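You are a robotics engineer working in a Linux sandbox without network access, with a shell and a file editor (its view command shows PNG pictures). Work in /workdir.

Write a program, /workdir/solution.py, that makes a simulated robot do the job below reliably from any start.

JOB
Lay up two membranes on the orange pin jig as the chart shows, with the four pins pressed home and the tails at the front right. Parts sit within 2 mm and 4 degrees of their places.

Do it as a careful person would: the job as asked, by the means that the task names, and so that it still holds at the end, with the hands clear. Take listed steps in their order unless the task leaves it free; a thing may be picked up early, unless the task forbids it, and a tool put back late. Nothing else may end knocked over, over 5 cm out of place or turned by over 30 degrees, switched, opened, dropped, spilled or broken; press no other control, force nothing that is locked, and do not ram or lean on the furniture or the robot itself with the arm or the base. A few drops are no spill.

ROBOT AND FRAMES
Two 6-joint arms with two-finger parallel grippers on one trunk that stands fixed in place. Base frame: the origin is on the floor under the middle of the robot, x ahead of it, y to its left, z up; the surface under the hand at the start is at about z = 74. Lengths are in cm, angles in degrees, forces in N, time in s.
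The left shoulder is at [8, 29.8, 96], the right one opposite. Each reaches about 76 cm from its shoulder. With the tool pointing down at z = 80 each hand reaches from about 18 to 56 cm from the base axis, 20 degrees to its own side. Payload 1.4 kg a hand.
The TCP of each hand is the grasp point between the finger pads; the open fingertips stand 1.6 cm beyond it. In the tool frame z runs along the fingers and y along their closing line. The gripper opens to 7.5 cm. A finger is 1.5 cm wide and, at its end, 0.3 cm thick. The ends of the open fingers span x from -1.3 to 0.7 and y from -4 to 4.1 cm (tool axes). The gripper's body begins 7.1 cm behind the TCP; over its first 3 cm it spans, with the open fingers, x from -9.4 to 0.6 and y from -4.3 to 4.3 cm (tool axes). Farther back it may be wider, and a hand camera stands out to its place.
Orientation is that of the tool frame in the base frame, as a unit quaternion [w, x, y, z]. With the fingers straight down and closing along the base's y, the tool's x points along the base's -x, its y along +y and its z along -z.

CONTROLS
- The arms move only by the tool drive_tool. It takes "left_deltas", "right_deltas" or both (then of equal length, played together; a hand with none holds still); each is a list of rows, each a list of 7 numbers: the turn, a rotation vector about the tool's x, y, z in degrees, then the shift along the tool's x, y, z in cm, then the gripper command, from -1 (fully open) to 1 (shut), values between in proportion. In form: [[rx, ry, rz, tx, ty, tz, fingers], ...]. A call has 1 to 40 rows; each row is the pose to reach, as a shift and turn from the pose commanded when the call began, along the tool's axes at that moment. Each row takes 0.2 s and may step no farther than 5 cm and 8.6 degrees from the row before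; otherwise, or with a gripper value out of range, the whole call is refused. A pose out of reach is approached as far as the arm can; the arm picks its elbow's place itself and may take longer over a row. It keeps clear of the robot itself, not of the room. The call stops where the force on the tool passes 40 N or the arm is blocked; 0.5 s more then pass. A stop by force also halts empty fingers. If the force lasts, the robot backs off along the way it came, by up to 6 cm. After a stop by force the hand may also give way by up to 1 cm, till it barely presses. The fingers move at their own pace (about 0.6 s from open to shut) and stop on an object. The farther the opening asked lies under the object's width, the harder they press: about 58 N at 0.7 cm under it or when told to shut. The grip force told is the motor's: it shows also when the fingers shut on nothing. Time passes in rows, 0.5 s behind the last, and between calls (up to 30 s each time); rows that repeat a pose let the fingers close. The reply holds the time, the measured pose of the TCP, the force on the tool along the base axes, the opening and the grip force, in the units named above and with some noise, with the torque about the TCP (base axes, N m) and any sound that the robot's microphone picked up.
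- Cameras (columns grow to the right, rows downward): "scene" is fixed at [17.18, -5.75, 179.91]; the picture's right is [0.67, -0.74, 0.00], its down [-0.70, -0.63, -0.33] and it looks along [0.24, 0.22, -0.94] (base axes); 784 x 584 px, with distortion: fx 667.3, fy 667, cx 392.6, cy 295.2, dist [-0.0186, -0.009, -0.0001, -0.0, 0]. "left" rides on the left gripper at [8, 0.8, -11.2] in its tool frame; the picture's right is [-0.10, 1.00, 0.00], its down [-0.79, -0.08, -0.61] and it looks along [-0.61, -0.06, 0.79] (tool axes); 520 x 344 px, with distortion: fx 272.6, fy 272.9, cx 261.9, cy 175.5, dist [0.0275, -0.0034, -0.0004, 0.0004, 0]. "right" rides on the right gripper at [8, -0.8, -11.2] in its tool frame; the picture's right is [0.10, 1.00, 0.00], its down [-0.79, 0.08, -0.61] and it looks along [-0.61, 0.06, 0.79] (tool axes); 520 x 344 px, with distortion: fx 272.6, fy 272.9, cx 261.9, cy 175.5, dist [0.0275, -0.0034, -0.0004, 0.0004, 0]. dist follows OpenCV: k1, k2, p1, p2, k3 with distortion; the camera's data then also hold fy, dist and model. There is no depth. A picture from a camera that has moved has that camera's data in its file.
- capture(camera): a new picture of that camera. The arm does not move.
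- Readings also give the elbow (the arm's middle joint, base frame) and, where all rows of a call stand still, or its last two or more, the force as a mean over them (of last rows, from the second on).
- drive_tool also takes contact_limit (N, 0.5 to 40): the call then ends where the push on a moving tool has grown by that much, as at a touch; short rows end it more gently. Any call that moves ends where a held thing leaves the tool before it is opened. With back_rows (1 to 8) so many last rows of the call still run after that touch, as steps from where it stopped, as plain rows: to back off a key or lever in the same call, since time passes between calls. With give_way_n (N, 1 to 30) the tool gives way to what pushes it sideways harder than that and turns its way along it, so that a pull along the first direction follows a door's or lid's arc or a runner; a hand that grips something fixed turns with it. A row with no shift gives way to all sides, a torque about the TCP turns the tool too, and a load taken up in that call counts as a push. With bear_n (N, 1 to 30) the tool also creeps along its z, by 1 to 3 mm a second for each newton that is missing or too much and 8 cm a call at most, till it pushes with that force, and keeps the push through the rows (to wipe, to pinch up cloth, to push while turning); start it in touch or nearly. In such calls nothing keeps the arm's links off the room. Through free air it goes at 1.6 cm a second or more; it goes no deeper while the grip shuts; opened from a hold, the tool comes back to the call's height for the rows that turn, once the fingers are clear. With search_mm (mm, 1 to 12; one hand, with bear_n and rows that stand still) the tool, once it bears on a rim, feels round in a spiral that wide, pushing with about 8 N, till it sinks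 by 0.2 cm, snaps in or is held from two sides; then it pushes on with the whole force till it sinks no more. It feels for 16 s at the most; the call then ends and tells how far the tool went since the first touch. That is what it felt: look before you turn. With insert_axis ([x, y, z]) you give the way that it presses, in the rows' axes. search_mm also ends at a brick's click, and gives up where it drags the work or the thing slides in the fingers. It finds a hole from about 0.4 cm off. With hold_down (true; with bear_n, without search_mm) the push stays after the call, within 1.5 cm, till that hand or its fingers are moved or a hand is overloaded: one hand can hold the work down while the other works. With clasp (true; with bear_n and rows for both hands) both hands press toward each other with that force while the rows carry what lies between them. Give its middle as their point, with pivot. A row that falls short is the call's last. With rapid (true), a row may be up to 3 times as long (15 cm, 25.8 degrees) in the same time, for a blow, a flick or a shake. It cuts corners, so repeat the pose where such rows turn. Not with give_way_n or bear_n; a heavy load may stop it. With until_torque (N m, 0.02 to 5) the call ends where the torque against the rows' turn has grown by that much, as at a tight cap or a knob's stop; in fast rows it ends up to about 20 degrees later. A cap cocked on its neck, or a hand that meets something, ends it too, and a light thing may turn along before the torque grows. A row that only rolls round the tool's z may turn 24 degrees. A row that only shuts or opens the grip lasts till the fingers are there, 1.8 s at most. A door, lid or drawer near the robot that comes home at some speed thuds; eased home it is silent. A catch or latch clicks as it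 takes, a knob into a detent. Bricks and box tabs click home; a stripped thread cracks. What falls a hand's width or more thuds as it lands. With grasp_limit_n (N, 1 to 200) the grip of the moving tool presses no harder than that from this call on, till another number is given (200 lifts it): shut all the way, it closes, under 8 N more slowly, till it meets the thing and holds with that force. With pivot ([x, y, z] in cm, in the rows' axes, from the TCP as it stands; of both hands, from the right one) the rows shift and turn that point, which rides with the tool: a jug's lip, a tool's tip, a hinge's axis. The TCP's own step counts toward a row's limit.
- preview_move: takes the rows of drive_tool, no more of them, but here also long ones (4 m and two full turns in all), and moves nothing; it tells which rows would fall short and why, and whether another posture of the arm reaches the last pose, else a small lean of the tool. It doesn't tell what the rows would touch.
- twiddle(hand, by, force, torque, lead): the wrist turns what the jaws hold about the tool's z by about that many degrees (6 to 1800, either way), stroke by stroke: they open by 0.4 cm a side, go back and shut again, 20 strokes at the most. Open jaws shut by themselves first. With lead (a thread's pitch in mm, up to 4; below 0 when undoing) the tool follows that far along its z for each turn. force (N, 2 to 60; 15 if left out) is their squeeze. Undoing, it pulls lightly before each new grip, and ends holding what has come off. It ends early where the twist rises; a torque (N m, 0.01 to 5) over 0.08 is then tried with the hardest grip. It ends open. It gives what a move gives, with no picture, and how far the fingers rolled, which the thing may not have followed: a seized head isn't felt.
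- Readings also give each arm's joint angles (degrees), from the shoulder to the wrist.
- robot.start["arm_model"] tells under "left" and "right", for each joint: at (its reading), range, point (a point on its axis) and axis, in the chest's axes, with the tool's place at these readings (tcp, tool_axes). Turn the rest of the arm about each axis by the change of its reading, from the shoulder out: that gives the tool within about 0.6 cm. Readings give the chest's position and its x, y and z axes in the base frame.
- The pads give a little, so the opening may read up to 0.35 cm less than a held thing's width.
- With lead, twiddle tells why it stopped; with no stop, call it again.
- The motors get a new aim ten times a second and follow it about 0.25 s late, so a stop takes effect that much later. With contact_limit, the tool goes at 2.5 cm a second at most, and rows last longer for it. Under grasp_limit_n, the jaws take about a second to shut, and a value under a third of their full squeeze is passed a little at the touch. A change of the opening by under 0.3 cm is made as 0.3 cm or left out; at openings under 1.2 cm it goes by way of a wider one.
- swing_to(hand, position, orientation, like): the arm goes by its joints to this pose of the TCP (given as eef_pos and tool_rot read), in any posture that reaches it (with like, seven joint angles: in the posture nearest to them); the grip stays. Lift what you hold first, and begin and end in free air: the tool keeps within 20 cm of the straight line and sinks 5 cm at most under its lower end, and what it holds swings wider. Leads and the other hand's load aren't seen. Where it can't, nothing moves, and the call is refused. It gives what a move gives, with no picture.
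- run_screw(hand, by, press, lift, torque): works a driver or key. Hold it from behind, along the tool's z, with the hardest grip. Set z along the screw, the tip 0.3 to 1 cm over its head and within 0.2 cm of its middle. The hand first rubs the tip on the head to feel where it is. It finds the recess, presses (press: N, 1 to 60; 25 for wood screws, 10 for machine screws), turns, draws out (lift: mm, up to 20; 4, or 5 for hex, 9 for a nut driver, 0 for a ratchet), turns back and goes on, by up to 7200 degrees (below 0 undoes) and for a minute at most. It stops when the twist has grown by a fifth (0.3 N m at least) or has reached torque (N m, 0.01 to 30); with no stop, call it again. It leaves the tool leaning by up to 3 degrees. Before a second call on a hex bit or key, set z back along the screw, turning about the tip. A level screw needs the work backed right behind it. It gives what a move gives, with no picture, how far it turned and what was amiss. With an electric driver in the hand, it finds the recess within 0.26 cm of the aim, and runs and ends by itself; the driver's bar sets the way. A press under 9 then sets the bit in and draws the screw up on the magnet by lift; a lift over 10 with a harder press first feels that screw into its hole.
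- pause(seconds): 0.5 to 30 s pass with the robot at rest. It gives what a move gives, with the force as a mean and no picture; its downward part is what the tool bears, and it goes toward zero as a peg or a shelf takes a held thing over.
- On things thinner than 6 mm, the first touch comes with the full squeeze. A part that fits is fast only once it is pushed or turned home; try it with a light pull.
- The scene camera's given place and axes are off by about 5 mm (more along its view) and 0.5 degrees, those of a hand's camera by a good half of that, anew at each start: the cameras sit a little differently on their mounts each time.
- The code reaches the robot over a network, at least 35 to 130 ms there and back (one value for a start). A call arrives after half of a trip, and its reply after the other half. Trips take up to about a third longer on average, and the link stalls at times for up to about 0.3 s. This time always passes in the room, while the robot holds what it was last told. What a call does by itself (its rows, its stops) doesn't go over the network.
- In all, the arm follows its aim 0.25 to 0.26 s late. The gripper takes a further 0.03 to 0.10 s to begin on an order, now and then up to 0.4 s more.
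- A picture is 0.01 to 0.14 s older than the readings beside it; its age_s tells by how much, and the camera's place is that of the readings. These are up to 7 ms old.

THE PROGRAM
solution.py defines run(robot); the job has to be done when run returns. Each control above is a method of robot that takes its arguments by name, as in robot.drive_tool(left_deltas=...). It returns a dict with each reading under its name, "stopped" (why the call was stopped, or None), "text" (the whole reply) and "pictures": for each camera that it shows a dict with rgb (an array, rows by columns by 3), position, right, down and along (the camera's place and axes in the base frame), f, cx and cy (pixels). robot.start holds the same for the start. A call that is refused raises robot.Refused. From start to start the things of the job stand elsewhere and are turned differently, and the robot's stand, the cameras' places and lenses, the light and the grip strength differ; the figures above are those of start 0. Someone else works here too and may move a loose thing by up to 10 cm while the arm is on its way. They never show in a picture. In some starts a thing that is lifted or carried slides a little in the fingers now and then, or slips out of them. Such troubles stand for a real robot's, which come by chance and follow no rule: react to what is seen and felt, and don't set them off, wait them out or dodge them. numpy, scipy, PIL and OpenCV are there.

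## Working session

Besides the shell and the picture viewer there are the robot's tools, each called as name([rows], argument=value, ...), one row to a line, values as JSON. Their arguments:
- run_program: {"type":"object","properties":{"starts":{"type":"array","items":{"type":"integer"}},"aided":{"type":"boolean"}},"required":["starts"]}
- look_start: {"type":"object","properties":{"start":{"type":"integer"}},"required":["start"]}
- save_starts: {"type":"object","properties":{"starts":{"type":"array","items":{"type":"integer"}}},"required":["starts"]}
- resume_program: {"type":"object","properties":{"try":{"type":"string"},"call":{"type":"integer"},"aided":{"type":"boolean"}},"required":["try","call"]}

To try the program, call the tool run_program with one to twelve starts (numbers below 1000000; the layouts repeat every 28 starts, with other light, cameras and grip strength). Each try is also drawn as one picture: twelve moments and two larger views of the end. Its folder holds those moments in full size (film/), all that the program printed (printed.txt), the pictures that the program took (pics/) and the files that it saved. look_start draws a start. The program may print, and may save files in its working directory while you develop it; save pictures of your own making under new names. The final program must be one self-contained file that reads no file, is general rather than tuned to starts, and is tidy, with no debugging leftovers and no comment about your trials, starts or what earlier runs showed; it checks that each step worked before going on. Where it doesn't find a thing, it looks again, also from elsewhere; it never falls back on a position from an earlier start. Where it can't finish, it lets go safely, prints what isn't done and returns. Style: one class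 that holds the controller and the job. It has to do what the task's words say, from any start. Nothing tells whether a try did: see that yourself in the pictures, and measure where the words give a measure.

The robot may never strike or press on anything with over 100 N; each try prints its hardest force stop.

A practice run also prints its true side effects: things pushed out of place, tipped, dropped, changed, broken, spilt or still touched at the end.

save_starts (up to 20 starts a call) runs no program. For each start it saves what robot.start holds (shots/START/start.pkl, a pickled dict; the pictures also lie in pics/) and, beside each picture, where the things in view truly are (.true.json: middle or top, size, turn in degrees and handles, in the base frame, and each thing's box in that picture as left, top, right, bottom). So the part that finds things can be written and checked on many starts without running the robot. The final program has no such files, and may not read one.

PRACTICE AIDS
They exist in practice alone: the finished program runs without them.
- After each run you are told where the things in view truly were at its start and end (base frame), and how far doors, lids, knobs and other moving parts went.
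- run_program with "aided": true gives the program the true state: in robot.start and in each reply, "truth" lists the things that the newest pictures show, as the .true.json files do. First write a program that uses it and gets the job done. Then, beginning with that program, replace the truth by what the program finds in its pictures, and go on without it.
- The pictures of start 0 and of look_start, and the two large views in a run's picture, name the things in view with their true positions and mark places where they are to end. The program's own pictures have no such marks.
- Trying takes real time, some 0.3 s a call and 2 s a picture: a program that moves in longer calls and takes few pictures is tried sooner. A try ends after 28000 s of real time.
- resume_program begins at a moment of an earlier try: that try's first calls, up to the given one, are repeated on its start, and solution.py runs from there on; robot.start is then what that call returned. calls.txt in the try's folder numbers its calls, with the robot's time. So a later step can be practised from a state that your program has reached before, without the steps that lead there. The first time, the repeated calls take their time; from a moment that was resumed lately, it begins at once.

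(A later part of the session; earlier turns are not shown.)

```bash
cd /workdir && ls && wc -l p1_vision.py p2_arm.py p3_job.py && cat p3_job.py
```

```text
__pycache__
base.py
bench.py
cast.py
chk.py
col0.pkl
col1.pkl
core.py
dev.py
dev_ok.py
devwrap.py
dig.py
e1.py
e2.py
e3.py
e4.py
e5.py
e6.py
e60.py
e61.py
e62.py
e63.py
e64.py
e7.py
ed.py
exp1.py
exp2.py
exp3.py
final.py
jam.py
kin.py
laid.pkl
loose.pkl
mk.sh
mkc.sh
mkfinal.py
mkm.sh
mkp.sh
mks.sh
mkt.sh
mock.py
mont.py
moved.py
old
old10
old11
old12
old2
old3
old4
old5
old6
old7
old8
old9
p1_vision.py
p2_arm.py
p3_job.py
pics
pinset.pkl
rep.py
replay.py
runs
shots
show.py
solution.py
stand.pkl
start0
stress.py
stress_t.py
sum.py
t1.py
t10.py
t11.py
t12.py
t13.py
t14.py
t15.py
t16.py
t17.py
t18.py
t19.py
t2.py
t20.py
t21.py
t22.py
t23.py
t24.py
t25.pkl
t25.py
t26.py
t27.py
t28.py
t29.py
t3.py
t30.py
t31.py
t32.py
t33.pkl
t33.py
t34.py
t35.py
t36.py
t37.py
t38.py
t39.py
t4.py
t40.py
t41.py
t42.py
t43.py
t44.py
t5.py
t50.py
t51.py
t52.py
t53.py
t54.py
t55.py
t56.py
t57.py
t6.py
t60.py
t61.py
t62.py
t63.py
t64.py
t65.py
t66.py
t67.py
t68.py
t7.py
t70.py
t71.py
t72.py
t73.py
t74.py
t75.py
t76.py
t77.py
t78.py
t79.py
t8.py
t80.py
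t9.py
t90.pkl
t90.py
t91.pkl
t91.py
t92.py
t93.py
t94.py
t95.py
t96.py
t97.py
t98.py
vis0.py
vis1.py
   539 p1_vision.py
   104 p2_arm.py
  1274 p3_job.py
  1917 total


# ---------------------------------------------------------------- the job

TRAVEL_Z, CARRY_Z = 81.9, 78.7          # the lowest point of an empty and of a loaded hand between places
BODY_X, BODY_Z = 16.7, 86.0             # the hands keep ahead of the trunk, or above it
FILM_SQUEEZE, PIN_SQUEEZE, FULL_SQUEEZE = 10, 25, 200
TOUCH, REST_PUSH, PIN_PUSH = 5, 18, 28
FILM_GAP, PIN_GAP, FALLEN_GAP = 7.0, 2.6, 2.0       # openings of the fingers round a film and a pin
FILM_PLAY, FILM_STOP = 1.4, 1.1         # jaws open so much wider than a film; if they miss it they stop so far in
LAG = 1.2                               # how far pushing fingertips trail the hand, whose wrist is soft
NUDGE = 4.3                             # how far the jig or a rest is pulled to bring it within reach
BUSHES = [shift(*half) @ shift(*hole) for half in HALVES[::-1] for hole in HOLES]
CLEAN_SPOTS = [shift(-1.2, y) for y in (1.3, -3, -6, 5)]            # on the jig, away from its marks and bushes
FOOT = shift(-1.5, 0, 0.4) @ turn(y=90)                             # of a fallen pin, with z toward its point
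SURE_FITS = {"jig": 0.75, "block": 0.88}                            # asked of them far from where they were
TRIES = 12
LEANS = sorted((abs(roll) / 3 + 2 * abs(pitch), roll, pitch)        # of a film over its pins: cost, roll, pitch
               for roll in (0, 5, -5, 10, -10, 15, -15) for pitch in (0, 3, -3))
FILM_GRIPS = sorted((abs(x) / 3 + (depth < 0.8) + abs(pitch) / 10 + abs(roll) / 2, x, depth, heading, pitch, roll)
                    for x in (0, -2.5, 2.5, -5, 5) for depth in (0.55, 0.85) for heading in (0, 180)
                    for pitch in (0, 10, 20, 28, -10, -20) for roll in (0, 5, -5, 10, -10))
END_GRIPS = sorted((2 * (x > 9) + 2 * ((x > 0) != (heading > 0)) + abs(pitch) / 20 + abs(roll) / 10 + (abs(x) < 8),
                    x, 0.7, heading, pitch, roll) for x in (-8.3, -7.7, 7.7, 8.3, 11, 12) for heading in (0, 180)
                   for pitch in (0, 15, 28, -15) for roll in (0, 7, -7, 15, -15))
LOOSE_GRIPS = sorted(FILM_GRIPS + [(cost + 4, x, *rest) for cost, x, *rest in END_GRIPS if cost < 2 and x < 9])
FILM_POINTS = np.array([(x, y, 0) for x in np.linspace(-9, 9, 13) for y in (-2.8, -1.9, 0, 1.9, 2.8)])


class MembraneJob:
    """Drives both arms by what their cameras see, sets the pins and lays up the films."""

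    def __init__(self, robot):
        self.robot, self.state = robot, robot.start
        chest = np.array(robot.start["chest position"], float)
        self.hands = [SimpleNamespace(name=name, side=side, arm=arm_geometry(robot.start["arm_model"][name], chest),
                                      error=np.eye(4), gauged=False, parked=False, width=OPEN, load=None, mounts=[],
                                      watched=None)
                      for name, side in (("left", 1), ("right", -1))]
        for hand in self.hands:
            hand.mount = inv(make_view(robot.start["pictures"][hand.name]).pose) @ self.reading(hand)
            hand.lens, hand.shoulder = self.see(hand, robot.start), shift(*hand.arm.base)
        self.parts = []
        self.front, self.wall = 30.0, 42.0      # between these x there is table, with nothing tall on it
        self.sockets = list(SOCKETS)    # those that may still hold a pin
        self.lost = None                # where a pin has left the hand
        self.sides = itertools.cycle(((-35, 35), (-60, 5), (-5, 60)))       # from which to look for it
        self.pins = []                  # the bushes whose pins are home
        self.laid = [0, 0]              # how many films lie on each half
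        self.seat = None                # the block's pose in the jig's frame, while it stands there

    # ------------------------------------------------------------ moving

    def reading(self, hand):
        w, x, y, z = self.state[hand.name + "_tool_rot"]
        return pose(Rotation.from_quat([x, y, z, w]).as_matrix(), self.state[hand.name + "_eef_pos"])

    def opening(self, hand):
        return self.state[hand.name + "_width"]

    def tool(self, hand):
        """Where the tool is: its reading, less the error that the camera has shown."""
        read = self.reading(hand)
        return pose(hand.error[:3, :3] @ read[:3, :3], read[:3, 3] + hand.error[:3, 3])

    @staticmethod
    def aim(hand, goal):
        """The reading at which the tool is at `goal`."""
        return pose(hand.error[:3, :3].T @ goal[:3, :3], goal[:3, 3] - hand.error[:3, 3])

    def slack(self, hand, goal, width):
        """Positive where the arm can take this pose, clear of the trunk; in degrees, roughly."""
        aim = self.aim(hand, goal)
        points = apply(aim, hand_points(width))
        gap = np.maximum(points[:, 0] - BODY_X, np.minimum(points[:, 2] - BODY_Z, points[:, 0] - 11)).min()
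        return min(joints_for(hand.arm, aim)[1], 10 * gap)

    def overhang(self, points):
        """How far each point lies beyond the free space in front of the chart."""
        return points[:, 0] - self.wall - 0.35 * (points[:, 2] - TABLE_Z)

    def strain(self, hand, goals, width):
        """The cost of working at these poses: none with room to spare, endless beyond the arm's limits."""
        slack = min(self.slack(hand, goal, width) for goal in goals)
        points = apply(goals[0], hand_points(width))
        clear = (self.overhang(points) < 0) | (points[:, 2] < TABLE_Z + 5)
        aside = self.known("jig") and abs(goals[0][1, 3] - self.known("jig")[0].frame[1, 3]) > 24
        return max(0, 13 - slack) ** 2 / 25 if slack > 1 and (aside or clear.all()) else np.inf

    def clearance(self, points, margin=0.0, but=None):
        """How high each point is above what lies under it.  Things count as wider by the margin."""
        solids = [(part.frame, box) for part in self.parts if part is not but for box in SOLIDS[part.kind]]
        solids += [(frame, SEATED_PIN) for frame in self.seated_pins()]
        frames, boxes = (np.array(column) for column in zip(*solids))
        x, y, z = ((points - frames[:, None, :3, 3]) @ frames[:, :3, :3]).T
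        x0, x1, y0, y1, top = boxes.T
        over = (x > x0 - margin) & (x < x1 + margin) & (y > y0 - margin) & (y < y1 + margin)
        return np.minimum(np.where(over, z - top, np.inf).min(1), points[:, 2] - TABLE_Z)

    def room(self, tool, width, margin, but=None):
        """How far each of the two fingers could sink from this pose."""
        return self.clearance(apply(tool, finger_points(width)), margin, but).reshape(-1, 2).min(0)

    def within_reach(self, hand, goal, spare=1):
        """The pose itself, or else the nearest one at its height that the arm can take."""
        out = goal[:2, 3] - hand.arm.base[:2]
        for step in sorted(np.arange(-30, 12, 0.75), key=abs):
            moved = shift(*(step * out / norm(out))) @ goal
            if self.slack(hand, moved, hand.width) > spare:
                return moved
        return goal

    def drive(self, hand, goal=None, width=None, step=3.5, wait=0, **options):
        """Move in a straight line; then `wait` rows stand still."""
        hand.width = hand.width if width is None else width
        hand.parked = False
        start = self.reading(hand)
        path = poses_between(hand.arm, start, start if goal is None else self.aim(hand, goal), step)
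        rows = [[*rotation_vector(move).tolist(), *move[:3, 3].tolist(), 1 - 2 * hand.width / OPEN]
                for move in inv(start) @ path[:22]]
        self.state = self.robot.drive_tool(**{hand.name + "_deltas": rows + rows[-1:] * wait}, **options)
        if hand.load and not self.holds(hand, hand.load.kind):
            self.note("slipped", hand.load.kind, self.opening(hand), self.tool(hand)[:3, 3])
            self.unload(hand)
        elif len(path) > len(rows) and not self.state["stopped"] and "out of reach" not in self.state["text"]:
            self.drive(hand, goal, step=step, wait=wait, **options)

    def press(self, hand, force, goal=None, **options):
        """Bear straight down with this force, standing still or on the way to `goal`."""
        downward = self.tool(hand)[:3, :3].T @ (0, 0, -1)
        self.drive(hand, goal, step=0.5, bear_n=force, insert_axis=downward.tolist(), **options)

    def shut_on_ground(self, hand, width, squeeze):
        """Shut the fingers with their tips sliding over what is under them."""
        self.press(hand, TOUCH, wait=6)
        self.press(hand, TOUCH, width=width, wait=6, grasp_limit_n=squeeze)

    def holds(self, hand, kind):
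        """Whether a part of this kind is between the shut fingers."""
        return any(abs(self.opening(hand) - width) < 0.5 for width in GRIP_WIDTHS[kind])

    def unload(self, hand):
        """Note that the load has left the hand, and where."""
        load, hand.load = hand.load, None
        last = self.tool(hand) @ load.frame
        if load.kind in LAYERS:
            self.add(load.kind, flattened(last, PLATE_Z), loose=True)
        elif load.kind == "block":
            self.add("block", flattened(last, (load.origin @ load.frame)[2, 3]))
        else:
            self.lost = shift(*last[:2, 3], PLATE_Z)

    def travel(self, hand, goal, width=None):
        """Go to a pose, above everything that lies on the table and in front of the chart."""
        for other in self.hands:
            if other is not hand and not other.parked and goal[1, 3] * hand.side < 40:
                self.park(other)
        start, load, hand.watched = self.tool(hand), hand.load, None
        outline, floor = hand_points(OPEN), TRAVEL_Z
        if load:
            underside = load.frame @ shift(z=(TABLE_Z - PLATE_Z) * (load.kind == "block"))
            outline = np.vstack([hand_points(hand.width), apply(underside, footprint(load.kind))])
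            floor, width = CARRY_Z, None

        def lift(poses, back):
            points = np.vstack([apply(tool, outline) for tool in poses])
            return shift(-back * max(0.0, self.overhang(points).max() + 1), 0, max(0.0, floor - points[:, 2].min()))

        way = [lift([end], False) @ end for end in (start, goal)]
        if distance(start, goal) > 12 or norm(rotation_vector(inv(start) @ goal)) > 25:
            ends = [self.within_reach(hand, lift([end], True) @ end) for end in way]
            ends = lift(poses_between(hand.arm, *ends, 4), True) @ ends
            tightest = min(poses_between(hand.arm, *ends, 4), key=lambda tool: self.slack(hand, tool, hand.width))
            detour = [self.within_reach(hand, tightest, 4)] * bool(self.slack(hand, tightest, hand.width) < 0)
            way[1:1] = [ends[0], *detour, ends[1]]
        for count, point in enumerate(way + [goal]):
            point = self.within_reach(hand, point)
            move = inv(self.tool(hand)) @ point
            if hand.load is load and (norm(move[:3, 3]) > 0.8 or norm(rotation_vector(move)) > 3):
                self.drive(hand, point, width if count else None)
        if width is not None and abs(self.opening(hand) - width) > 0.3:
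            self.drive(hand, width=width, wait=1)

    def rise(self, hand, height):
        self.drive(hand, shift(z=height) @ self.tool(hand), step=1.0)

    def let_go(self, hand, width):
        if hand.load:
            self.unload(hand)
        self.drive(hand, width=width, wait=2)
        self.rise(hand, 3)

    def put_down(self, hand):
        """Set the load down at its resting place; a pin's is given in the jig's frame, and found by touch."""
        def over(height):
            return shift(z=height) @ (self.part("jig").frame if is_pin else np.eye(4)) @ hand.load.origin

        is_pin = hand.load and hand.load.kind == "pin"
        if hand.load:
            self.rise(hand, 1)
        if hand.load:
            self.travel(hand, over(5))
        for height in (2, 0.7 if is_pin else 0.1):
            if hand.load:
                self.gauge(hand, self.see(hand))
                self.drive(hand, over(height), step=0.6, wait=1)
        if hand.load and is_pin:
            self.press(hand, TOUCH, wait=8)
            self.note("set down", (self.tool(hand) @ hand.load.frame)[:3, 3] if hand.load else 0, (self.tool(hand) @ hand.load.frame)[:3, 2] if hand.load else 0, self.state[hand.name + "_force"], self.state[hand.name + "_wrist_torque"])
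        if hand.load:
            lean = tilt_of(self.tool(hand) @ hand.load.frame)
            self.let_go(hand, min(OPEN, self.opening(hand) + 1.5))
            if is_pin and lean < 20:
                self.add("pin", self.lost, loose=True)
                self.lost = None

    def park(self, hand):
        if not hand.parked:
            self.travel(hand, shift(25, 45 * hand.side, 98) @ DOWN)
            hand.parked = True

    # ------------------------------------------------------------ looking

    def see(self, hand, reply=None):
        """A picture of a hand's camera.  The first few with open fingers show how it sits on its mount."""
        view = make_view((reply or self.robot.capture(camera=hand.name))["pictures"][hand.name])
        view.tool = hand.mount
        if len(hand.mounts) < 5 and not hand.load and self.opening(hand) > FILM_GAP - 0.2:
            mount = find_fingers(view, self.opening(hand))
            if mount is not None:
                hand.mounts.append(mount[:3, 3])
                view.tool = hand.mount = pose(mount[:3, :3], np.median(hand.mounts, axis=0))
        view.pose = self.tool(hand) @ inv(view.tool)
        hide_fingers(view, view.tool, self.opening(hand))
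        if hand.load and hand.load.kind in LAYERS:
            self.measure_load(hand.load, view)
        return view

    def measure_load(self, load, view):
        """See whether the held film has slid in the fingers, and hide it in the picture."""
        fits = []
< truncated lines 405-1151 >
...o(hand, PIN_GAP)
            self.lost = None
        elif hand.load:
            self.put_down(hand)
            self.look_at(hand, self.part("jig"))
        return index in self.pins

    def set_pin(self, index):
        """Get a pin home in this bush, wherever it has to be fetched from."""
        for _ in range(3 * TRIES):
            for pin in self.known(*PINS):
                pin.misses += 1
                if pin.misses > 2:
                    self.forget(pin)
                    self.lost = pin.frame
            if self.lost is not None or not (self.sockets or self.known(*PINS)):
                self.look_for_pin()
            elif self.known("fallen"):
                self.move_fallen(self.part("fallen"))
            elif self.bring_pin(index):
                return
        raise RuntimeError("a pin could not be set")

    # ------------------------------------------------------------ films

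    def half(self, index):
        return self.part("jig").frame @ shift(*HALVES[index])

    def waiting(self, kind):
        """The halves on which a film of this kind comes next."""
        return [index for index, count in enumerate(self.laid) if count == LAYERS.index(kind)]

    def plan_lean(self, hand, place, grip):
        """The cost of the best lean of a film, held by `grip`, over a place, and that lean as a pose."""
        best = (np.inf, np.eye(4))
        for cost, roll, pitch in LEANS:
            lean = shift(y=HOLES[0][1]) @ turn(roll, pitch) @ shift(y=-HOLES[0][1])
            cost += 8 * max(0.0, dip(lean @ grip) - 1.3)
            if cost < best[0] and abs((lean @ grip)[2, 1]) < 0.27:
                cost += self.strain(hand, [place @ shift(z=height) @ lean @ grip for height in (1, 3)], FILM_GAP)
                best = min(best, (cost, lean), key=lambda entry: entry[0])
        return best

    def plan_grip(self, hand, film, frame, grips, onward):
        """The easiest of these grips on a film at this pose; `onward` gives the cost of what follows a grip."""
        best = SimpleNamespace(cost=np.inf, film=film)
        for cost, x, depth, heading, pitch, roll in grips:
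            if cost >= best.cost:
                break
            y, width = (TAIL_Y, TAIL_WIDTH) if x > 9 else (0, FILM_WIDTH)
            tool, gap = frame @ shift(y=y) @ grip_pose(x, 0, heading, pitch, roll), width + FILM_PLAY
            cost += self.strain(hand, [shift(z=height) @ tool for height in (-depth, 1.5)], gap)
            cost += 2 * max(0, film.tried.count(x) - 1)
            if cost >= best.cost or x > EXTENTS[film.kind][1]:
                continue
            rooms = np.minimum(self.room(tool, width, 0.1, film), self.room(tool, gap, 0.1, film) + 0.25)
            grounded, sink = rooms.min() < depth + 0.1, min(depth, *rooms)
            grip = shift(y=y) @ grip_pose(x, -sink, heading, pitch, roll)
            bites = -apply(grip, [(0, side * width / 2, 1.6) for side in (-1, 1)])[:, 2]
            if bites.min() < (-0.2 if grounded else 0.25):
                continue
            hovering = np.minimum(0.3 - bites, rooms - sink - 0.15).max()   # neither under the edge nor on the ground
            cost += grounded + 20 * np.clip(hovering, 0, 0.3)
            if bites.min() < 0.25:          # a film that is pinched by the very tips has to be balanced
                cost += 1 + abs(x) + 6 * self.snags(tool, width)
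            cost += 3 * (self.room(tool, gap, 0.8, film).min() < sink - 0.6)
            cost += onward(grip) if cost < best.cost else 0
            if cost < best.cost:
                best = SimpleNamespace(cost=cost, film=film, hand=hand, grip=grip, grounded=grounded,
                                       x=x, y=y, width=width)
                best.text = (x, round(float(sink), 2), heading, pitch, roll, bool(grounded))  # dev
        return best

    def snags(self, tool, width):
        """Whether a fingertip that shuts on a film of this width runs into the edge of a laid one."""
        tips = [(0, side * gap / 2, 1.6) for gap in (width + FILM_PLAY + 0.4, width - 0.4) for side in (-1, 1)]
        over = [covers("white", apply(inv(self.half(index)) @ tool, tips).T) for index in np.flatnonzero(self.laid)]
        return any((shut & ~wide).any() for wide, shut in np.reshape(over, (-1, 2, 2)))

    def plan_film(self, hand, film, index, frame):
        """The easiest grip with which a hand can take a film from this pose to a half of the jig."""
        far = max(distance(place, hand.shoulder) for place in (frame, self.half(index))) > 70
        grips = [] if far or self.cover(film, frame) else LOOSE_GRIPS if film.loose else FILM_GRIPS
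        plan = self.plan_grip(hand, film, frame, grips, lambda grip: self.plan_lean(hand, self.half(index), grip)[0])
        plan.index = index
        return plan

    def cover(self, film, frame):
        """The other film, if any, that hangs over a film at this pose."""
        for other in self.known(*LAYERS):
            points = apply(inv(other.frame) @ frame, FILM_POINTS).T
            if other is not film and (covers("white", points, -0.2) & (points[2] < -0.7)).sum() > 3:
                return other
        return None

    def plan_layer(self, kind):
        """The plan for the film of this kind that is to be laid next."""
        def plan(film, index):
            frame = self.settled(film, film.frame, 0.4 * film.loose)
            return min((self.plan_film(hand, film, index, frame) for hand in self.hands), key=lambda plan: plan.cost)

        def effort(plan):
            hand = self.hands[int(plan.film.frame[1, 3] < self.half(0)[1, 3])]
            return plan.cost if np.isfinite(plan.cost) else 100 + distance(hand.shoulder, self.half(plan.index))

        choices = [[plan(film, index) for film, index in zip(self.known(kind), order)]
                   for order in itertools.permutations(self.waiting(kind))]
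        plans = min(choices, key=lambda plans: sum(map(effort, plans)))
        return min(plans, key=lambda plan: (not plan.film.loose, plan.cost))

    def take_film(self, plan):
        """Grip a film by its long edges.  Where it lies on something, the fingertips slide over that."""
        hand, film = plan.hand, plan.film
        film.misses += 1
        film.tried.append(plan.x)
        if not self.approach(hand, film, shift(z=0.35 * plan.grounded) @ plan.grip, plan.width + FILM_PLAY):
            return
        if plan.grounded:
            self.shut_on_ground(hand, plan.width - FILM_STOP, FILM_SQUEEZE)
        else:
            self.drive(hand, width=plan.width - FILM_STOP, wait=3, grasp_limit_n=FILM_SQUEEZE)
        if not self.holds(hand, film.kind):
            self.note("empty grip", self.opening(hand))
            self.let_go(hand, plan.width + FILM_PLAY)
            film.loose = True
            self.look_at(hand, film)
            return
        self.forget(film)
        frame = inv(self.tool(hand)) @ film.frame
        frame = shift(y=-(frame @ shift(inv(frame)[0, 3], plan.y))[1, 3]) @ frame
        hand.load = SimpleNamespace(kind=film.kind, frame=frame, origin=self.tool(hand))
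        self.see(hand)

    def thread_film(self, hand, index):
        """Line the held film up over a half and lower its holes onto the pins."""
        jig, film = self.part("jig"), hand.load

        def over(height):
            lean = self.plan_lean(hand, self.half(index), inv(film.frame))[1]
            return self.half(index) @ shift(z=height) @ lean @ inv(film.frame)

        def look():
            if hand.load and self.measure(hand, jig):
                self.note("holes", (apply(inv(self.half(index)) @ self.tool(hand) @ film.frame, np.c_[HOLES, (0, 0)]) - np.c_[HOLES, (0, 0)]).ravel())
                return holes_off(inv(self.half(index)) @ self.tool(hand) @ film.frame)
            return None

        self.travel(hand, over(CARRY_Z - PLATE_Z + 1))
        for attempt in range(TRIES):
            off = look()
            if off is None or off.aside > 4:
                return False
            if off.aside > 0.15 + 0.02 * attempt or off.lower > 3.1:
                self.drive(hand, over(2.7), step=1.5, wait=1)
                continue
            low = max(0.6, dip(shift(z=-PLATE_Z) @ over(0)) + 0.2)
            for _ in range(2):
                self.drive(hand, over(low), step=0.5, wait=1)
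                off = look()
                if off is None:
                    return False
                if off.aside > 0.35 or off.upper < low + 0.3:
                    break
            if off.aside < 0.35 and off.upper < max(1.85, low + 0.3):
                return True
            self.rise(hand, 2.3)
        return False

    def is_laid(self, view, film, index):
        """Whether the picture shows this film flat on the pins of a half, rather than perched on them."""
        kind, place = film.kind, self.part("jig").frame @ laid_pose(film.kind, index)
        fit = track(view, inv(view.pose) @ place, MODELS[kind], (3, 3, 2, 0.5, 0.5, 0.5), signed=False)
        if not (fit and kind_fits(view, fit.frame, kind) and tail_tint(view, fit.frame, kind) > TINTED):
            self.note("laid", kind, "fit %.2f" % (fit.fit if fit else 0), fit and "%.2f" % tail_tint(view, fit.frame, kind), "[]")
            return False
        off, other = holes_off(inv(place) @ view.pose @ fit.frame), None
        if kind == "clear":         # the fit may be that of the spacer under it
            self.hide_others(view, film)
            yaws = np.arange(-20, 21, 4.0)
            other = find(view, kind, place @ shift(z=1), (4, 4), yaws, MODELS[kind], 20, signed=False)
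            film.frame = view.pose @ other.frame if other else film.frame
        laid = fit.fit > (0.5 if kind == "clear" else 0.72) and off.aside < 0.45 and off.upper < 0.8 and not other
        self.note("laid", kind, "fit %.2f" % fit.fit, np.array(list(vars(off).values())), "%.2f" % tail_tint(view, fit.frame, kind), other and round(other.score), "[]" * (not laid))
        return laid

    def check_film(self, hand, film):
        """Look at a film that has left the hand.  It joins a stack if it lies flat on the pins."""
        for index in self.waiting(film.kind):
            for heading in (90, 60, 120) if distance(film.frame, self.half(index)) < 4 else ():
                jig, spot = self.part("jig"), self.half(index) @ shift(1.9, -2.5)
                view = self.view_of(hand, spot, wrap(heading - bearing(hand.arm, spot)), 12)
                view = view if self.measure(hand, jig, view) else self.look_at(hand, jig)
                if view and self.is_laid(view, film, index):
                    self.laid[index] += 1
                    self.forget(film)
                    return True
        self.look_at(hand, film)
        return False

    def lay_film(self, kind):
        """Bring one film of this kind onto a half that waits for it."""
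        for _ in range(3 * TRIES):
            for hand, index in itertools.product(self.hands, self.waiting(kind)):       # a lost one may be on the jig
                if self.lacking(kind) > 0 and self.check_film(hand, self.add(kind, self.half(index), loose=True)):
                    return
            if self.lacking(kind) > 0:
                self.look_around(kind)
            plan = self.plan_layer(kind)
            if self.ease(plan):
                continue
            if not np.isfinite(plan.cost):
                break
            self.note("film plan", kind, plan.hand.name, plan.index, plan.text, plan.film.loose, round(plan.cost, 1))
            hand = plan.hand
            self.take_film(plan)
            if hand.load:
                self.rise(hand, 2)
            for _ in range(3):
                if hand.load and self.thread_film(hand, plan.index):
                    self.let_go(hand, 6.6)
                elif hand.load:
                    self.look_at(hand, self.part("jig"))
            self.put_down(hand)
            if any(film.loose and self.check_film(hand, film) for film in self.known(kind)):
                return
        raise RuntimeError(f"a {kind} film could not be laid")

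    # ------------------------------------------------------------ the whole job

    def prepare(self):
        """Find everything, and let each hand learn its error from the jig."""
        self.look_around("jig", "block", *LAYERS)
        for green in self.known("green"):
            films = [min(self.known(kind), key=lambda film: distance(film.frame, green.frame)) for kind in LAYERS]
            middle = np.median([(inv(green.frame) @ film.frame)[1, 3] for film in films])
            rest = self.add("rest", green.frame @ shift(y=RIB_PITCH * round(middle / RIB_PITCH)))
            for film in films:
                place = inv(rest.frame) @ film.frame
                film.rib = level(0, RIB_PITCH * round(place[1, 3] / RIB_PITCH), 0, 180 * (place[0, 0] < 0))
                film.rest, film.loose = rest, distance(place, film.rib) > 6
            self.follow(green)
        for hand in self.hands[::-1]:
            for _ in range(3):
                if self.look_at(hand, self.part("jig")):
                    break
        self.wall = max(self.wall, apply(self.part("jig").frame, footprint("jig"))[:, 0].max() + 2)
        self.front = min(apply(part.frame, footprint(part.kind))[:, 0].min() for part in self.known("block", "rest"))

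    def jig_is_turned(self):
        return abs(wrap(yaw_of(self.part("jig").frame) - JIG_YAW)) > 25

    def work(self):
        """The steps of the chart."""
        self.prepare()
        for index in range(len(BUSHES)):
            self.set_pin(index)
        if self.jig_is_turned():
            self.turn_jig()
        for kind in LAYERS:
            while self.waiting(kind):
                self.lay_film(kind)
        if self.jig_is_turned():
            self.push_jig(level(*self.part("jig").frame[:3, 3], JIG_YAW))

    def left_to_do(self):
        """What the job still lacks, in words."""
        counts = {"pins to press home": len(BUSHES) - len(self.pins)}
        counts.update({f"{kind} films to lay": sum(count <= layer for count in self.laid)
                       for layer, kind in enumerate(LAYERS)})
        turning = ["the jig to turn"] if self.known("jig") and self.jig_is_turned() else []
        return [f"{what}: {count}" for what, count in counts.items() if count] + turning

    def run(self):
        """Do the job.  However it ends, set down what the hands hold and take them clear."""
        steps = [self.work] + [partial(step, hand) for step in (self.put_down, self.park) for hand in self.hands]
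        for step in steps:
            try:
                step()
            except Exception as trouble:
                print("Stopped:", trouble)
                import traceback; traceback.print_exc(file=sys.stdout)  # dev
        remaining = self.left_to_do()
        print("Not done: " + "; ".join(remaining) if remaining else "Done: both membranes are laid up.")


def run(robot):
    MembraneJob(robot).run()
```

```bash
cd /workdir && sed -n 215,620p p3_job.py
```

```text
                self.lost = None

    def park(self, hand):
        if not hand.parked:
            self.travel(hand, shift(25, 45 * hand.side, 98) @ DOWN)
            hand.parked = True

    # ------------------------------------------------------------ looking

    def see(self, hand, reply=None):
        """A picture of a hand's camera.  The first few with open fingers show how it sits on its mount."""
        view = make_view((reply or self.robot.capture(camera=hand.name))["pictures"][hand.name])
        view.tool = hand.mount
        if len(hand.mounts) < 5 and not hand.load and self.opening(hand) > FILM_GAP - 0.2:
            mount = find_fingers(view, self.opening(hand))
            if mount is not None:
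                hand.mounts.append(mount[:3, 3])
                view.tool = hand.mount = pose(mount[:3, :3], np.median(hand.mounts, axis=0))
        view.pose = self.tool(hand) @ inv(view.tool)
        hide_fingers(view, view.tool, self.opening(hand))
        if hand.load and hand.load.kind in LAYERS:
            self.measure_load(hand.load, view)
        return view

    def measure_load(self, load, view):
        """See whether the held film has slid in the fingers, and hide it in the picture."""
        fits = []
        for tip, sink in ((0, 0), (0, -0.5), (5, 0), (-5, 0), (10, 0), (-10, 0), (17, 0), (-17, 0)):
            tipped = shift(z=1.1) @ turn(y=tip) @ shift(z=-1.1)
            fit = track(view, view.tool @ tipped @ load.frame @ shift(z=sink), MODELS[load.kind],
                        (2, 4, 1, 0.4, 0.15, 0.4), signed=False)
            if fit and fit.fit > 0.5:
                fit.score -= abs(tip) + 6 * abs(sink)
                fits.append(fit)
        fit = best_fit(fits)
        self.note("load", load.kind, *(("fit %.2f" % fit.fit, np.array(fit.share), (inv(view.tool @ load.frame) @ fit.frame)[:3, 3], rotation_vector(inv(view.tool @ load.frame) @ fit.frame)) if fit else ("not seen",)))
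        if fit:
            load.frame = inv(view.tool) @ fit.frame
        hide(view, view.tool @ load.frame, MODELS[load.kind][:, :3])

    def add(self, kind, frame, loose=False):
        self.parts.append(SimpleNamespace(kind=kind, frame=frame, loose=loose, rest=None, moved=0, lag=0.7,
                                          misses=0, tried=[], votes=1))
        return self.parts[-1]

    def forget(self, part):
        self.parts = [other for other in self.parts if other is not part]

    def known(self, *kinds):
        return [part for part in self.parts if part.kind in kinds]

    def rest_near(self, film):
        return next((rest for rest in self.known("rest") if distance(rest.frame, film.frame) < 21), None)

    def films_on(self, rest):
        return [film for film in self.known(*LAYERS) if film.rest is rest and not film.loose]

    def lacking(self, kind):
        """How many parts of this kind the job still needs and has not found."""
        if kind in LAYERS:
            held = sum(hand.load.kind == kind for hand in self.hands if hand.load)
            return sum(count <= LAYERS.index(kind) for count in self.laid) - len(self.known(kind)) - held
        return 1 - len(self.known(kind)) - (kind == "block" and self.seat is not None)

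    def survey(self, view, middle, radius, spread=0):
        """Note the parts in a picture that have not been found yet."""
        for part in self.known("jig", "block", *LAYERS):
            hide(view, inv(view.pose) @ part.frame, footprint(part.kind, 1))
        for kind in ("jig", "white", "green", "clear", "block"):
            height = REST_Z if kind in LAYERS else PLATE_Z
            while self.lacking(kind) > 0:
                fit = find(view, kind, level(*middle, height, 0), radius, np.arange(-180, 180, 4.0),
                           self.model_of(kind, np.array([0, 0, 100])), spread)
                self.note("survey", kind, fit and (round(fit.fit, 2), round(fit.shown, 2), (view.pose @ fit.frame)[:3, 3], yaw_of(view.pose @ fit.frame)))
                if not fit or (min(fit.fit, fit.shown) < 0.8 if kind == "block" else fit.fit < 0.62 or fit.shown < 0.5):
                    break
                self.add(kind, flattened(view.pose @ fit.frame, height), kind in LAYERS and bool(self.known("rest")))
                hide(view, fit.frame, footprint(kind))

    def look_around(self, *kinds):
        """Look with the scene camera, then with the hands, till the parts of these kinds are found."""
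        for hand in self.hands:
            self.park(hand)
        self.survey(make_view(self.robot.capture(camera="scene")["pictures"]["scene"]), (46, 10), (30, 60))
        for x, y, side in [(x, y, side) for y in (8, 38, 23) for side in (1, -1) for x in (26, 38)]:
            if all(self.lacking(kind) <= 0 for kind in kinds):
                return
            hand = self.hands[side < 0]
            self.travel(hand, shift(x, side * y, 98) @ DOWN, OPEN)
            self.survey(self.see(hand), (x + 10, side * y), (22, 28), 4)
        lost = [kind for kind in kinds if self.lacking(kind) > 0]
        if lost:
            raise RuntimeError("could not find: " + ", ".join(lost))

    def part(self, kind):
        if not self.known(kind):
            self.look_around(kind)
        return self.known(kind)[0]

    def model_of(self, kind, eye):
        """The edges of a part as seen from `eye`; on the jig, laid films take the place of what they cover."""
        model = MODELS[kind]
        for height in (0, 0.6, 1.2) if kind == "jig" and self.seat is not None else ():
            sight = model[:, :3] + (eye - model[:, :3]) * height / eye[2]
            model = model[~covers("block", apply(inv(self.seat), sight).T, 0.5)]
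        for index, (x, y) in enumerate(HALVES if kind == "jig" else ()):
            if self.laid[index]:
                covered = (abs(model[:, 1] - y) < 3.0) & (model[:, 0] - x > -9.1) & (model[:, 5] != OUTLINE)
                model = np.vstack([model[~covered], laid_edges(LAYERS[min(self.laid[index], 2) - 1], index)])
        return model

    def hide_others(self, view, film):
        """Hide what a loose film could be taken for: the chart, its twin, and the edges that show through it."""
        camera, jig = inv(view.pose), self.part("jig").frame
        twins = [other.frame for other in self.known(film.kind) if other is not film]
        for index, count in enumerate(self.laid):
            if count > LAYERS.index(film.kind):
                twins.append(jig @ laid_pose(film.kind, index))
            elif film.kind == "clear":
                hide_edges(view, camera @ jig @ laid_pose("white", index), "white")
                hide_edges(view, camera @ jig, "jig")
        for frame in twins:
            hide(view, camera @ frame, footprint(film.kind))
        chart = list(itertools.product((1, 10, 25), (-22, -7, 7, 22), (0,)))
        hide(view, camera @ shift(self.wall, jig[1, 3], TABLE_Z), chart)

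    def measure(self, hand, part, view=None, gauging=False):
        """Find a part with a hand's camera.

        The tilt and height of the jig or block, and when `gauging` of a film on its rest, show the arm's error."""
        view = view or self.see(hand)
        if part.kind in PINS:
            return self.measure_pin(hand, part, view)
        yaws = np.arange(-44, 45, 4.0)
        if part.kind in LAYERS or (part.kind == "jig" and not self.pins):
            yaws = np.r_[yaws, yaws + 180]
        fit, model = None, self.model_of(part.kind, (inv(part.frame) @ view.pose)[:3, 3])
        steady, faint = hand.watched is part, part.loose and part.kind == "clear"
        guesses = [(part.frame, 0), (part.frame, 5)]
        if part.loose:
            self.gauge(hand, view, self.films_on(self.rest_near(part)))
            self.hide_others(view, part)
            guesses += [(part.frame, 10)]
            guesses += [(flattened(part.frame, PLATE_Z + 1) @ turn(x=lean), 9) for lean in (23, -23)]
        for near, spread in guesses:
            if not fit or fit.fit < (0.85 if near is part.frame else 0.7):
                fit = best_fit([fit, find(view, part.kind, near, (12, 12), yaws, model, spread, steady, not faint)])
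        jump = inv(part.frame) @ view.pose @ fit.frame if fit else np.eye(4)
        astray = norm(jump[:2, 3]) > 3 or jump[0, 0] < 0
        if not fit or fit.fit < max(0.55, astray * SURE_FITS.get(part.kind, 0)) or fit.hit.sum() < 30:
            self.note("measure failed", hand.name, part.kind, fit and (fit.fit, fit.hit.sum()))
            return False
        seen, tcp = view.pose @ fit.frame, self.tool(hand)[:3, 3]
        found = flattened(seen, REST_Z if part.kind in LAYERS else part.frame[2, 3])
        if part.kind in LAYERS and not gauging:
            correction = np.eye(4)
        elif tilt_of(seen) > 4 + 25 * (fit.fit - 0.6):
            self.note("measure failed by tilt", hand.name, part.kind, fit.fit, tilt_of(seen))
            return False
        elif not hand.gauged and distance(found, part.frame) < 5 and abs(yaw_of(inv(found) @ part.frame)) < 9:
            correction = part.frame @ inv(seen)
        else:
            correction = shift(*tcp) @ pose((found @ inv(seen))[:3, :3]) @ shift(*-tcp)
            correction[2, 3] += (found - correction @ seen)[2, 3]
        self.note("measure", hand.name, part.kind, "fit %.2f n %d" % (fit.fit, fit.hit.sum()), np.array(fit.share), "tilt %.1f" % tilt_of(seen), "d", apply(correction, tcp) - tcp, "moved", (inv(part.frame) @ correction @ seen)[:3, 3], "%.1f" % yaw_of(inv(part.frame) @ correction @ seen), "at", (correction @ seen)[:3, 3], "%.0f" % yaw_of(correction @ seen))
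        hand.error = pose(correction[:3, :3] @ hand.error[:3, :3], hand.error[:3, 3] + apply(correction, tcp) - tcp)
        hand.gauged, hand.watched, part.frame = True, part, correction @ seen
        view.pose = self.tool(hand) @ inv(view.tool)
        if part.rest:
            tilt, off = tilt_of(part.frame), distance(part.frame, part.rest.frame @ part.rib)
            fallen = tilt > 12 or abs(part.frame[2, 3] - REST_Z) > 1.2 + 0.35 * tilt
            askew = abs((inv(part.rest.frame) @ part.frame)[1, 0]) > 0.3
            part.loose = askew or (fallen and (fit.shown > 0.7 or off > 4)) or (part.loose and off > 1.8)
            if not part.loose:
                self.follow(part)
        if part.kind == "jig":
            self.wall = max(self.wall, part.frame[0, 3] + EXTENTS["jig"][2] + 2)
        return True

    def follow(self, film):
        """A film on its rest shows where the rest and the other films on it are."""
        rest = film.rest
        if (inv(rest.frame @ film.rib) @ film.frame)[0, 0] < 0:
            film.rib = film.rib @ turn(z=180)
        rest.frame = flattened(film.frame) @ inv(film.rib)
        for other in self.films_on(rest):
            other.frame = other.frame if other is film else rest.frame @ other.rib

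    def shows(self, hand, tool, part):
        """Whether a hand's camera has enough of a part in its picture when the tool is at this pose."""
        points = apply(hand.mount @ inv(tool) @ part.frame, MODELS[part.kind][:, :3])
        return in_sight(hand.lens, project(hand.lens, points)).sum() > 80

    def gauge(self, hand, view, films=()):
        """Learn the arm's error here from one of these films, the jig or the block, if the picture shows one."""
        for part in [*films, *self.known("jig", "block")]:
            if self.shows(hand, self.tool(hand), part) and self.measure(hand, part, view, True):
                return

    def view_of(self, hand, frame, aside, height):
        """A picture of a place from this height, with the camera turned aside by so much."""
        above = flattened(frame) @ turn(z=bearing(hand.arm, frame)) @ shift(-2)
        self.travel(hand, self.within_reach(hand, above @ grip_pose(0, height, aside, 10), 14), OPEN)
        return self.see(hand)

    def look_at(self, hand, part):
        """Measure a part from a good height and give the picture; forget the part if it is not there."""
        for aside, height in ((0, 12), (35, 15), (-35, 15)):
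            view = self.view_of(hand, part.frame, aside, height)
            if self.measure(hand, part, view):
                return view
        self.forget(part)
        if part.kind == "jig":
            hand.error, hand.gauged = np.eye(4), False
        return None

    def nearer_hand(self, frame):
        return min(self.hands, key=lambda hand: distance(frame, hand.shoulder))

    def approach(self, hand, part, grip, width):
        """Lower the empty hand to `grip` (a pose in the part's frame), or onto what the part lies on.

        Gives up where the part is not where the grip was planned for."""
        planned, gap, above = part.frame, np.inf, shift(z=7) @ part.frame @ grip
        if part.kind == "jig" and not self.shows(hand, above, part):
            inward = (part.frame - above)[:2, 3]
            self.travel(hand, shift(*(9 * inward / norm(inward)), 2) @ above, width)
            self.measure(hand, part)
        self.travel(hand, shift(z=7) @ part.frame @ grip, width)
        for count, height in enumerate((2.2, 0, 0, 0, 0)):
            blind = part.kind == "jig" and not self.shows(hand, self.tool(hand), part)
            if not (blind or self.measure(hand, part)):
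                self.look_at(hand, part)
                return False
            moved, goal = inv(planned) @ part.frame, part.frame @ grip
            turned = norm(rotation_vector(moved)) > (25 if part.kind in PINS else 9 if part.loose else 12)
            if turned or norm(moved[:2, 3]) > (2.5 if part.loose else 4.5) or self.slack(hand, goal, width) < -1:
                return False
            miss, last_gap = inv(goal) @ self.tool(hand), gap
            gap, aside = (self.tool(hand) - goal)[2, 3], distance(self.tool(hand), goal)
            blocked = count > 2 and gap > max(0.25, last_gap - 0.15)
            if (abs(gap) < 0.2 and aside < 0.2 and norm(rotation_vector(miss)) < 1.5) or blocked or count == 4:
                break
            self.drive(hand, shift(z=height) @ goal, step=1.5, wait=1, **({"contact_limit": 18} if part.loose else {}))
        self.note("approached", count, "%.2f %.2f" % (gap, aside), rotation_vector(miss), blocked, self.state[hand.name + "_force"])
        return aside < 0.5 and gap < 0.7

    # ------------------------------------------------------------ sliding things over the table

    def overlap(self, part, frame):
        """The area that a part at this pose, with a margin, shares with the other things that stand on the table."""
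        corners = np.float32(apply(frame, footprint(part.kind, 0.7))[:, :2])
        return sum(cv2.intersectConvexConvex(corners, np.float32(apply(other.frame, footprint(other.kind))[:, :2]))[0]
                   for other in self.known("jig", "block", "rest") if other is not part)

    def has_room(self, part, goal):
        """Whether a part can slide to a pose without running into anything or off the table."""
        before, after = (apply(frame, footprint(part.kind))[:, 0].max() for frame in (part.frame, goal))
        return goal[0, 3] > self.front + 4 and after < max(self.wall - 0.5, before) and all(
            self.overlap(part, part.frame + share * (goal - part.frame)) < self.overlap(part, part.frame) + 0.1
            for share in (0.25, 0.5, 0.75, 1))

    def berth(self, points):
        """How far these points stay from the rests and from the films, whose tails stand out over them."""
        return min(beyond(part.kind, apply(inv(part.frame), points).T).min()
                   for rest in self.known("rest") for part in [rest, *self.films_on(rest)])

    def plan_stroke(self, part, spots, way):
        """The hand and the pose at one of these spots of a part from which it best moves along `way`; or None."""
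        choices = []
        for spot, heading, pitch in itertools.product(spots, range(0, 360, 45), (0, 15, 30)):
            grip = spot @ grip_pose(0, 0, heading, pitch)
            rooms = [self.room(part.frame @ grip, 0, margin).min() for margin in (0.3, 0.7)]
            for hand in self.hands if rooms[0] > -0.35 else ():
                cost = max(self.strain(hand, [shift(*move, height) @ part.frame @ grip for height in (0, 3)], 0)
                           for move in ((0, 0), way))
                if np.isfinite(cost):
                    blind = sum(not self.shows(hand, shift(z=height) @ part.frame @ grip, part) for height in (0, 7))
                    aside = abs(wrap(heading - bearing(hand.arm, part.frame @ spot)))
                    cost += blind + pitch / 15 + aside / 60 + hand.parked + (rooms[1] < -0.35)
                    cost += 3 * digging(part.frame @ grip, way)
                    choices.append((cost, hand, grip))
        cost, hand, grip = min(choices, key=lambda choice: choice[0], default=(np.inf, None, None))
        self.note("stroke", part.kind, hand and hand.name, hand and grip[:3, 3], way, "%.1f" % cost) if cost <= 7 else 0
        return (hand, grip) if cost <= 7 else None

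    def stroke(self, part, spots, way, force=None):
        """Lower the shut fingertips to one of these spots of a part and move them along `way`.

        With a `force` they bear down meanwhile.  False if no hand can get there and reach so far."""
        plan = self.plan_stroke(part, spots, way)
        if plan is None:
            return False
        hand, grip = plan
        if self.approach(hand, part, grip, 0):
            start = part.frame  # dev
            if force:
                self.press(hand, force, wait=5)
                self.press(hand, force, shift(*way) @ self.tool(hand))
            else:
                lift = 2 * digging(self.tool(hand), way)
                self.drive(hand, shift(*way, lift) @ part.frame @ grip, step=0.6, contact_limit=22)
            self.note("  force", self.state[hand.name + "_force"])
            hand.watched = None
            self.drive(hand, shift(*(-0.5 * way / norm(way)), 4) @ self.tool(hand), step=1.0)
            if not (self.shows(hand, self.tool(hand), part) and self.measure(hand, part)):
                self.look_at(hand, part)
            self.note("pull", (part.frame - start)[:3, 3], "%.1f" % yaw_of(inv(start) @ part.frame))
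        return True

    def push_jig(self, goal):
        """Push the jig by its edges to a pose, each time with the stroke that brings it nearest."""
        def cost(frame):
            gap = distance(frame, goal)
            return max(0, abs(yaw_of(inv(frame) @ goal)) - 3) + gap + 0.2 * gap ** 2

        # Each edge spot has its x toward the jig.
        spots = [turn(z=angle) @ shift(-depth, share * (width - 2.3)) for share in (-1, 0, 1)
                 for angle, depth, width in ((0, 13, 8.8), (90, 8.8, 13), (180, 13, 8.8), (270, 8.8, 13))]
        failures = [0] * len(spots)
        for _ in range(3 * TRIES):
            jig, strokes = self.part("jig"), []
            before = cost(jig.frame)
            self.note("haul", (goal - jig.frame)[:2, 3], "%.0f" % yaw_of(inv(jig.frame) @ goal))
            for index, spot in enumerate(spots):
                start, needed = jig.frame @ spot @ shift(-1.9), before - 1.5 * 3 ** failures[index]
                for angle, length in itertools.product((-25, 0, 25), (1, 2, 3, 5, 7, 10)):
                    way = length * (start @ turn(z=angle))[:2, 0]
                    frame, stroke = pushed_jig(jig.frame, spot, way), way * (1 + LAG / length) + 1.2 * start[:2, 0]
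                    path = start[:3, 3] + np.outer(np.linspace(0, 1, 7), (*stroke, 0))
                    berth = min(self.berth(path), self.berth((frame @ BUSHES)[:, :3, 3]) + 1)
                    after = cost(frame) + 10 * max(0, 3.5 - berth) ** 2
                    if after < needed and start[0, 3] < self.wall and self.has_room(jig, frame):
                        strokes.append((after, index, stroke))
            used = next((index for _, index, way in sorted(strokes, key=lambda stroke: stroke[0])
                         if self.stroke(jig, [spots[index] @ shift(-1.9, 0, -0.7)], way)), None)
            if used is None:
                return
            failures[used] += cost(jig.frame) > before - 1

    def move_block(self, goal):
        """Lift the block and set it down at `goal`, either way round."""
        grips = [(abs(x) / 3 + abs(pitch) / 15, grip_pose(x, -0.7, heading, pitch))
                 for x in (0, 3.5, -3.5) for heading in (0, 180) for pitch in (0, 15, 28, -15)]
        for _ in range(5):
            block = self.part("block")
            if distance(block.frame, goal) < 1.5:
                return
            cost, hand, grip, end = min(
                ((extra + hand.parked + self.strain(hand, [block.frame @ grip, end @ grip], OPEN)
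                  + abs(yaw_of(inv(block.frame) @ end)) / 90, hand, grip, end)
                 for hand, (extra, grip), end in itertools.product(self.hands, grips, (goal, goal @ turn(z=180)))),
                key=lambda choice: choice[0])
            self.note("block plan", hand.name, grip[:3, 3], cost)
            if np.isfinite(cost) and self.approach(hand, block, grip, OPEN):
                self.forget(block)
                hand.load = SimpleNamespace(kind="block", frame=inv(grip), origin=end @ grip)
                self.drive(hand, width=0, wait=3, grasp_limit_n=FULL_SQUEEZE)
                self.put_down(hand)
                self.look_at(hand, self.part("block"))
        raise RuntimeError("the pin block could not be moved")

    def turn_jig(self):
        """Turn the jig round till its tails' end lies to the right.  The block, which is in the way, rides on it."""
        (x, y), home = self.part("jig").frame[:2, 3], self.part("block").frame
        for film in self.known("green"):
            self.look_at(self.nearer_hand(film.frame), film)
        self.move_block(self.part("jig").frame @ level(HALVES[0][0], 0, PLATE_Z - TABLE_Z, 90))
        self.seat = inv(self.part("jig").frame) @ self.part("block").frame
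        self.forget(self.part("block"))
        midway = np.clip(np.mean([rest.frame[1, 3] for rest in self.known("rest")]), y - 3, y + 3)
        room = level(min(self.wall - JIG_RADIUS - 1.5, self.front + JIG_RADIUS - 3), midway, PLATE_Z, JIG_YAW)
        for ahead, aside in ((0, 0), (-3, 0), (0, 3), (0, -3), (0, 0)):
            if abs(yaw_of(inv(self.part("jig").frame) @ room)) > 10:
                self.push_jig(shift(ahead, aside) @ room)
        clear = apply(home, footprint("block"))[:, 0].max() + EXTENTS["jig"][2] + 3
        self.push_jig(level(np.clip(clear, x - 3, x), y, PLATE_Z, JIG_YAW))
        block = self.add("block", self.part("jig").frame @ self.seat)
        self.seat = None
        places = [shift(-back, aside) @ home for back in (0, 1, 2) for aside in (0, -1.5, 1.5, -3, 3)]
        self.move_block(min(places, key=lambda place: self.overlap(block, place) + distance(place, home)))
        if self.jig_is_turned():
            raise RuntimeError("the jig could not be turned round")

    def way_nearer(self, part, shoulder, length):
        """The pose nearest to a shoulder that a part can slide to over this length; None if none gains much."""
        goals = [shift(*(length * turn(z=angle)[:2, 0])) @ part.frame for angle in range(0, 360, 15)]
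        return min((goal for goal in goals if length > 1.5 and self.has_room(part, goal)
                    and distance(goal, shoulder) < distance(part.frame, shoulder) - length / 3),
                   key=lambda goal: distance(goal, shoulder), default=None)

    def ease(self, plan):
        """Slide a film that is hard to bring, its rest or the jig to a better place; False if nothing helps."""
        film, rest = plan.film, self.rest_near(plan.film)
        if film.loose and film.moved < 5:
            hard = film.moved < 3 and (plan.cost > 9 or film.misses > 1)
            if self.lift_out(film, rest) if rest and self.is_sunk(film, rest) else hard and self.slide_film(plan):
                return True
        shoulder = self.nearer_hand(film.frame).shoulder
        goal = self.way_nearer(rest, shoulder, NUDGE - rest.moved) if rest and self.films_on(rest) else None
        if plan.cost > 5 and distance(film.frame, shoulder) > 50 and goal is not None:
            self.note("ease", "rest", (goal - rest.frame)[:2, 3], plan.cost)
            guide = min(self.films_on(rest), key=lambda mate: distance(mate.frame, rest.frame))
            spots = [shift(inv(guide.frame)[0] @ rest.frame[:, 3], side * y, -1.3)
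                     for side in (-1, 1) for y in (3.9, 4.5, 5.1)]
            start, way = rest.frame, (goal - rest.frame)[:2, 3]
```

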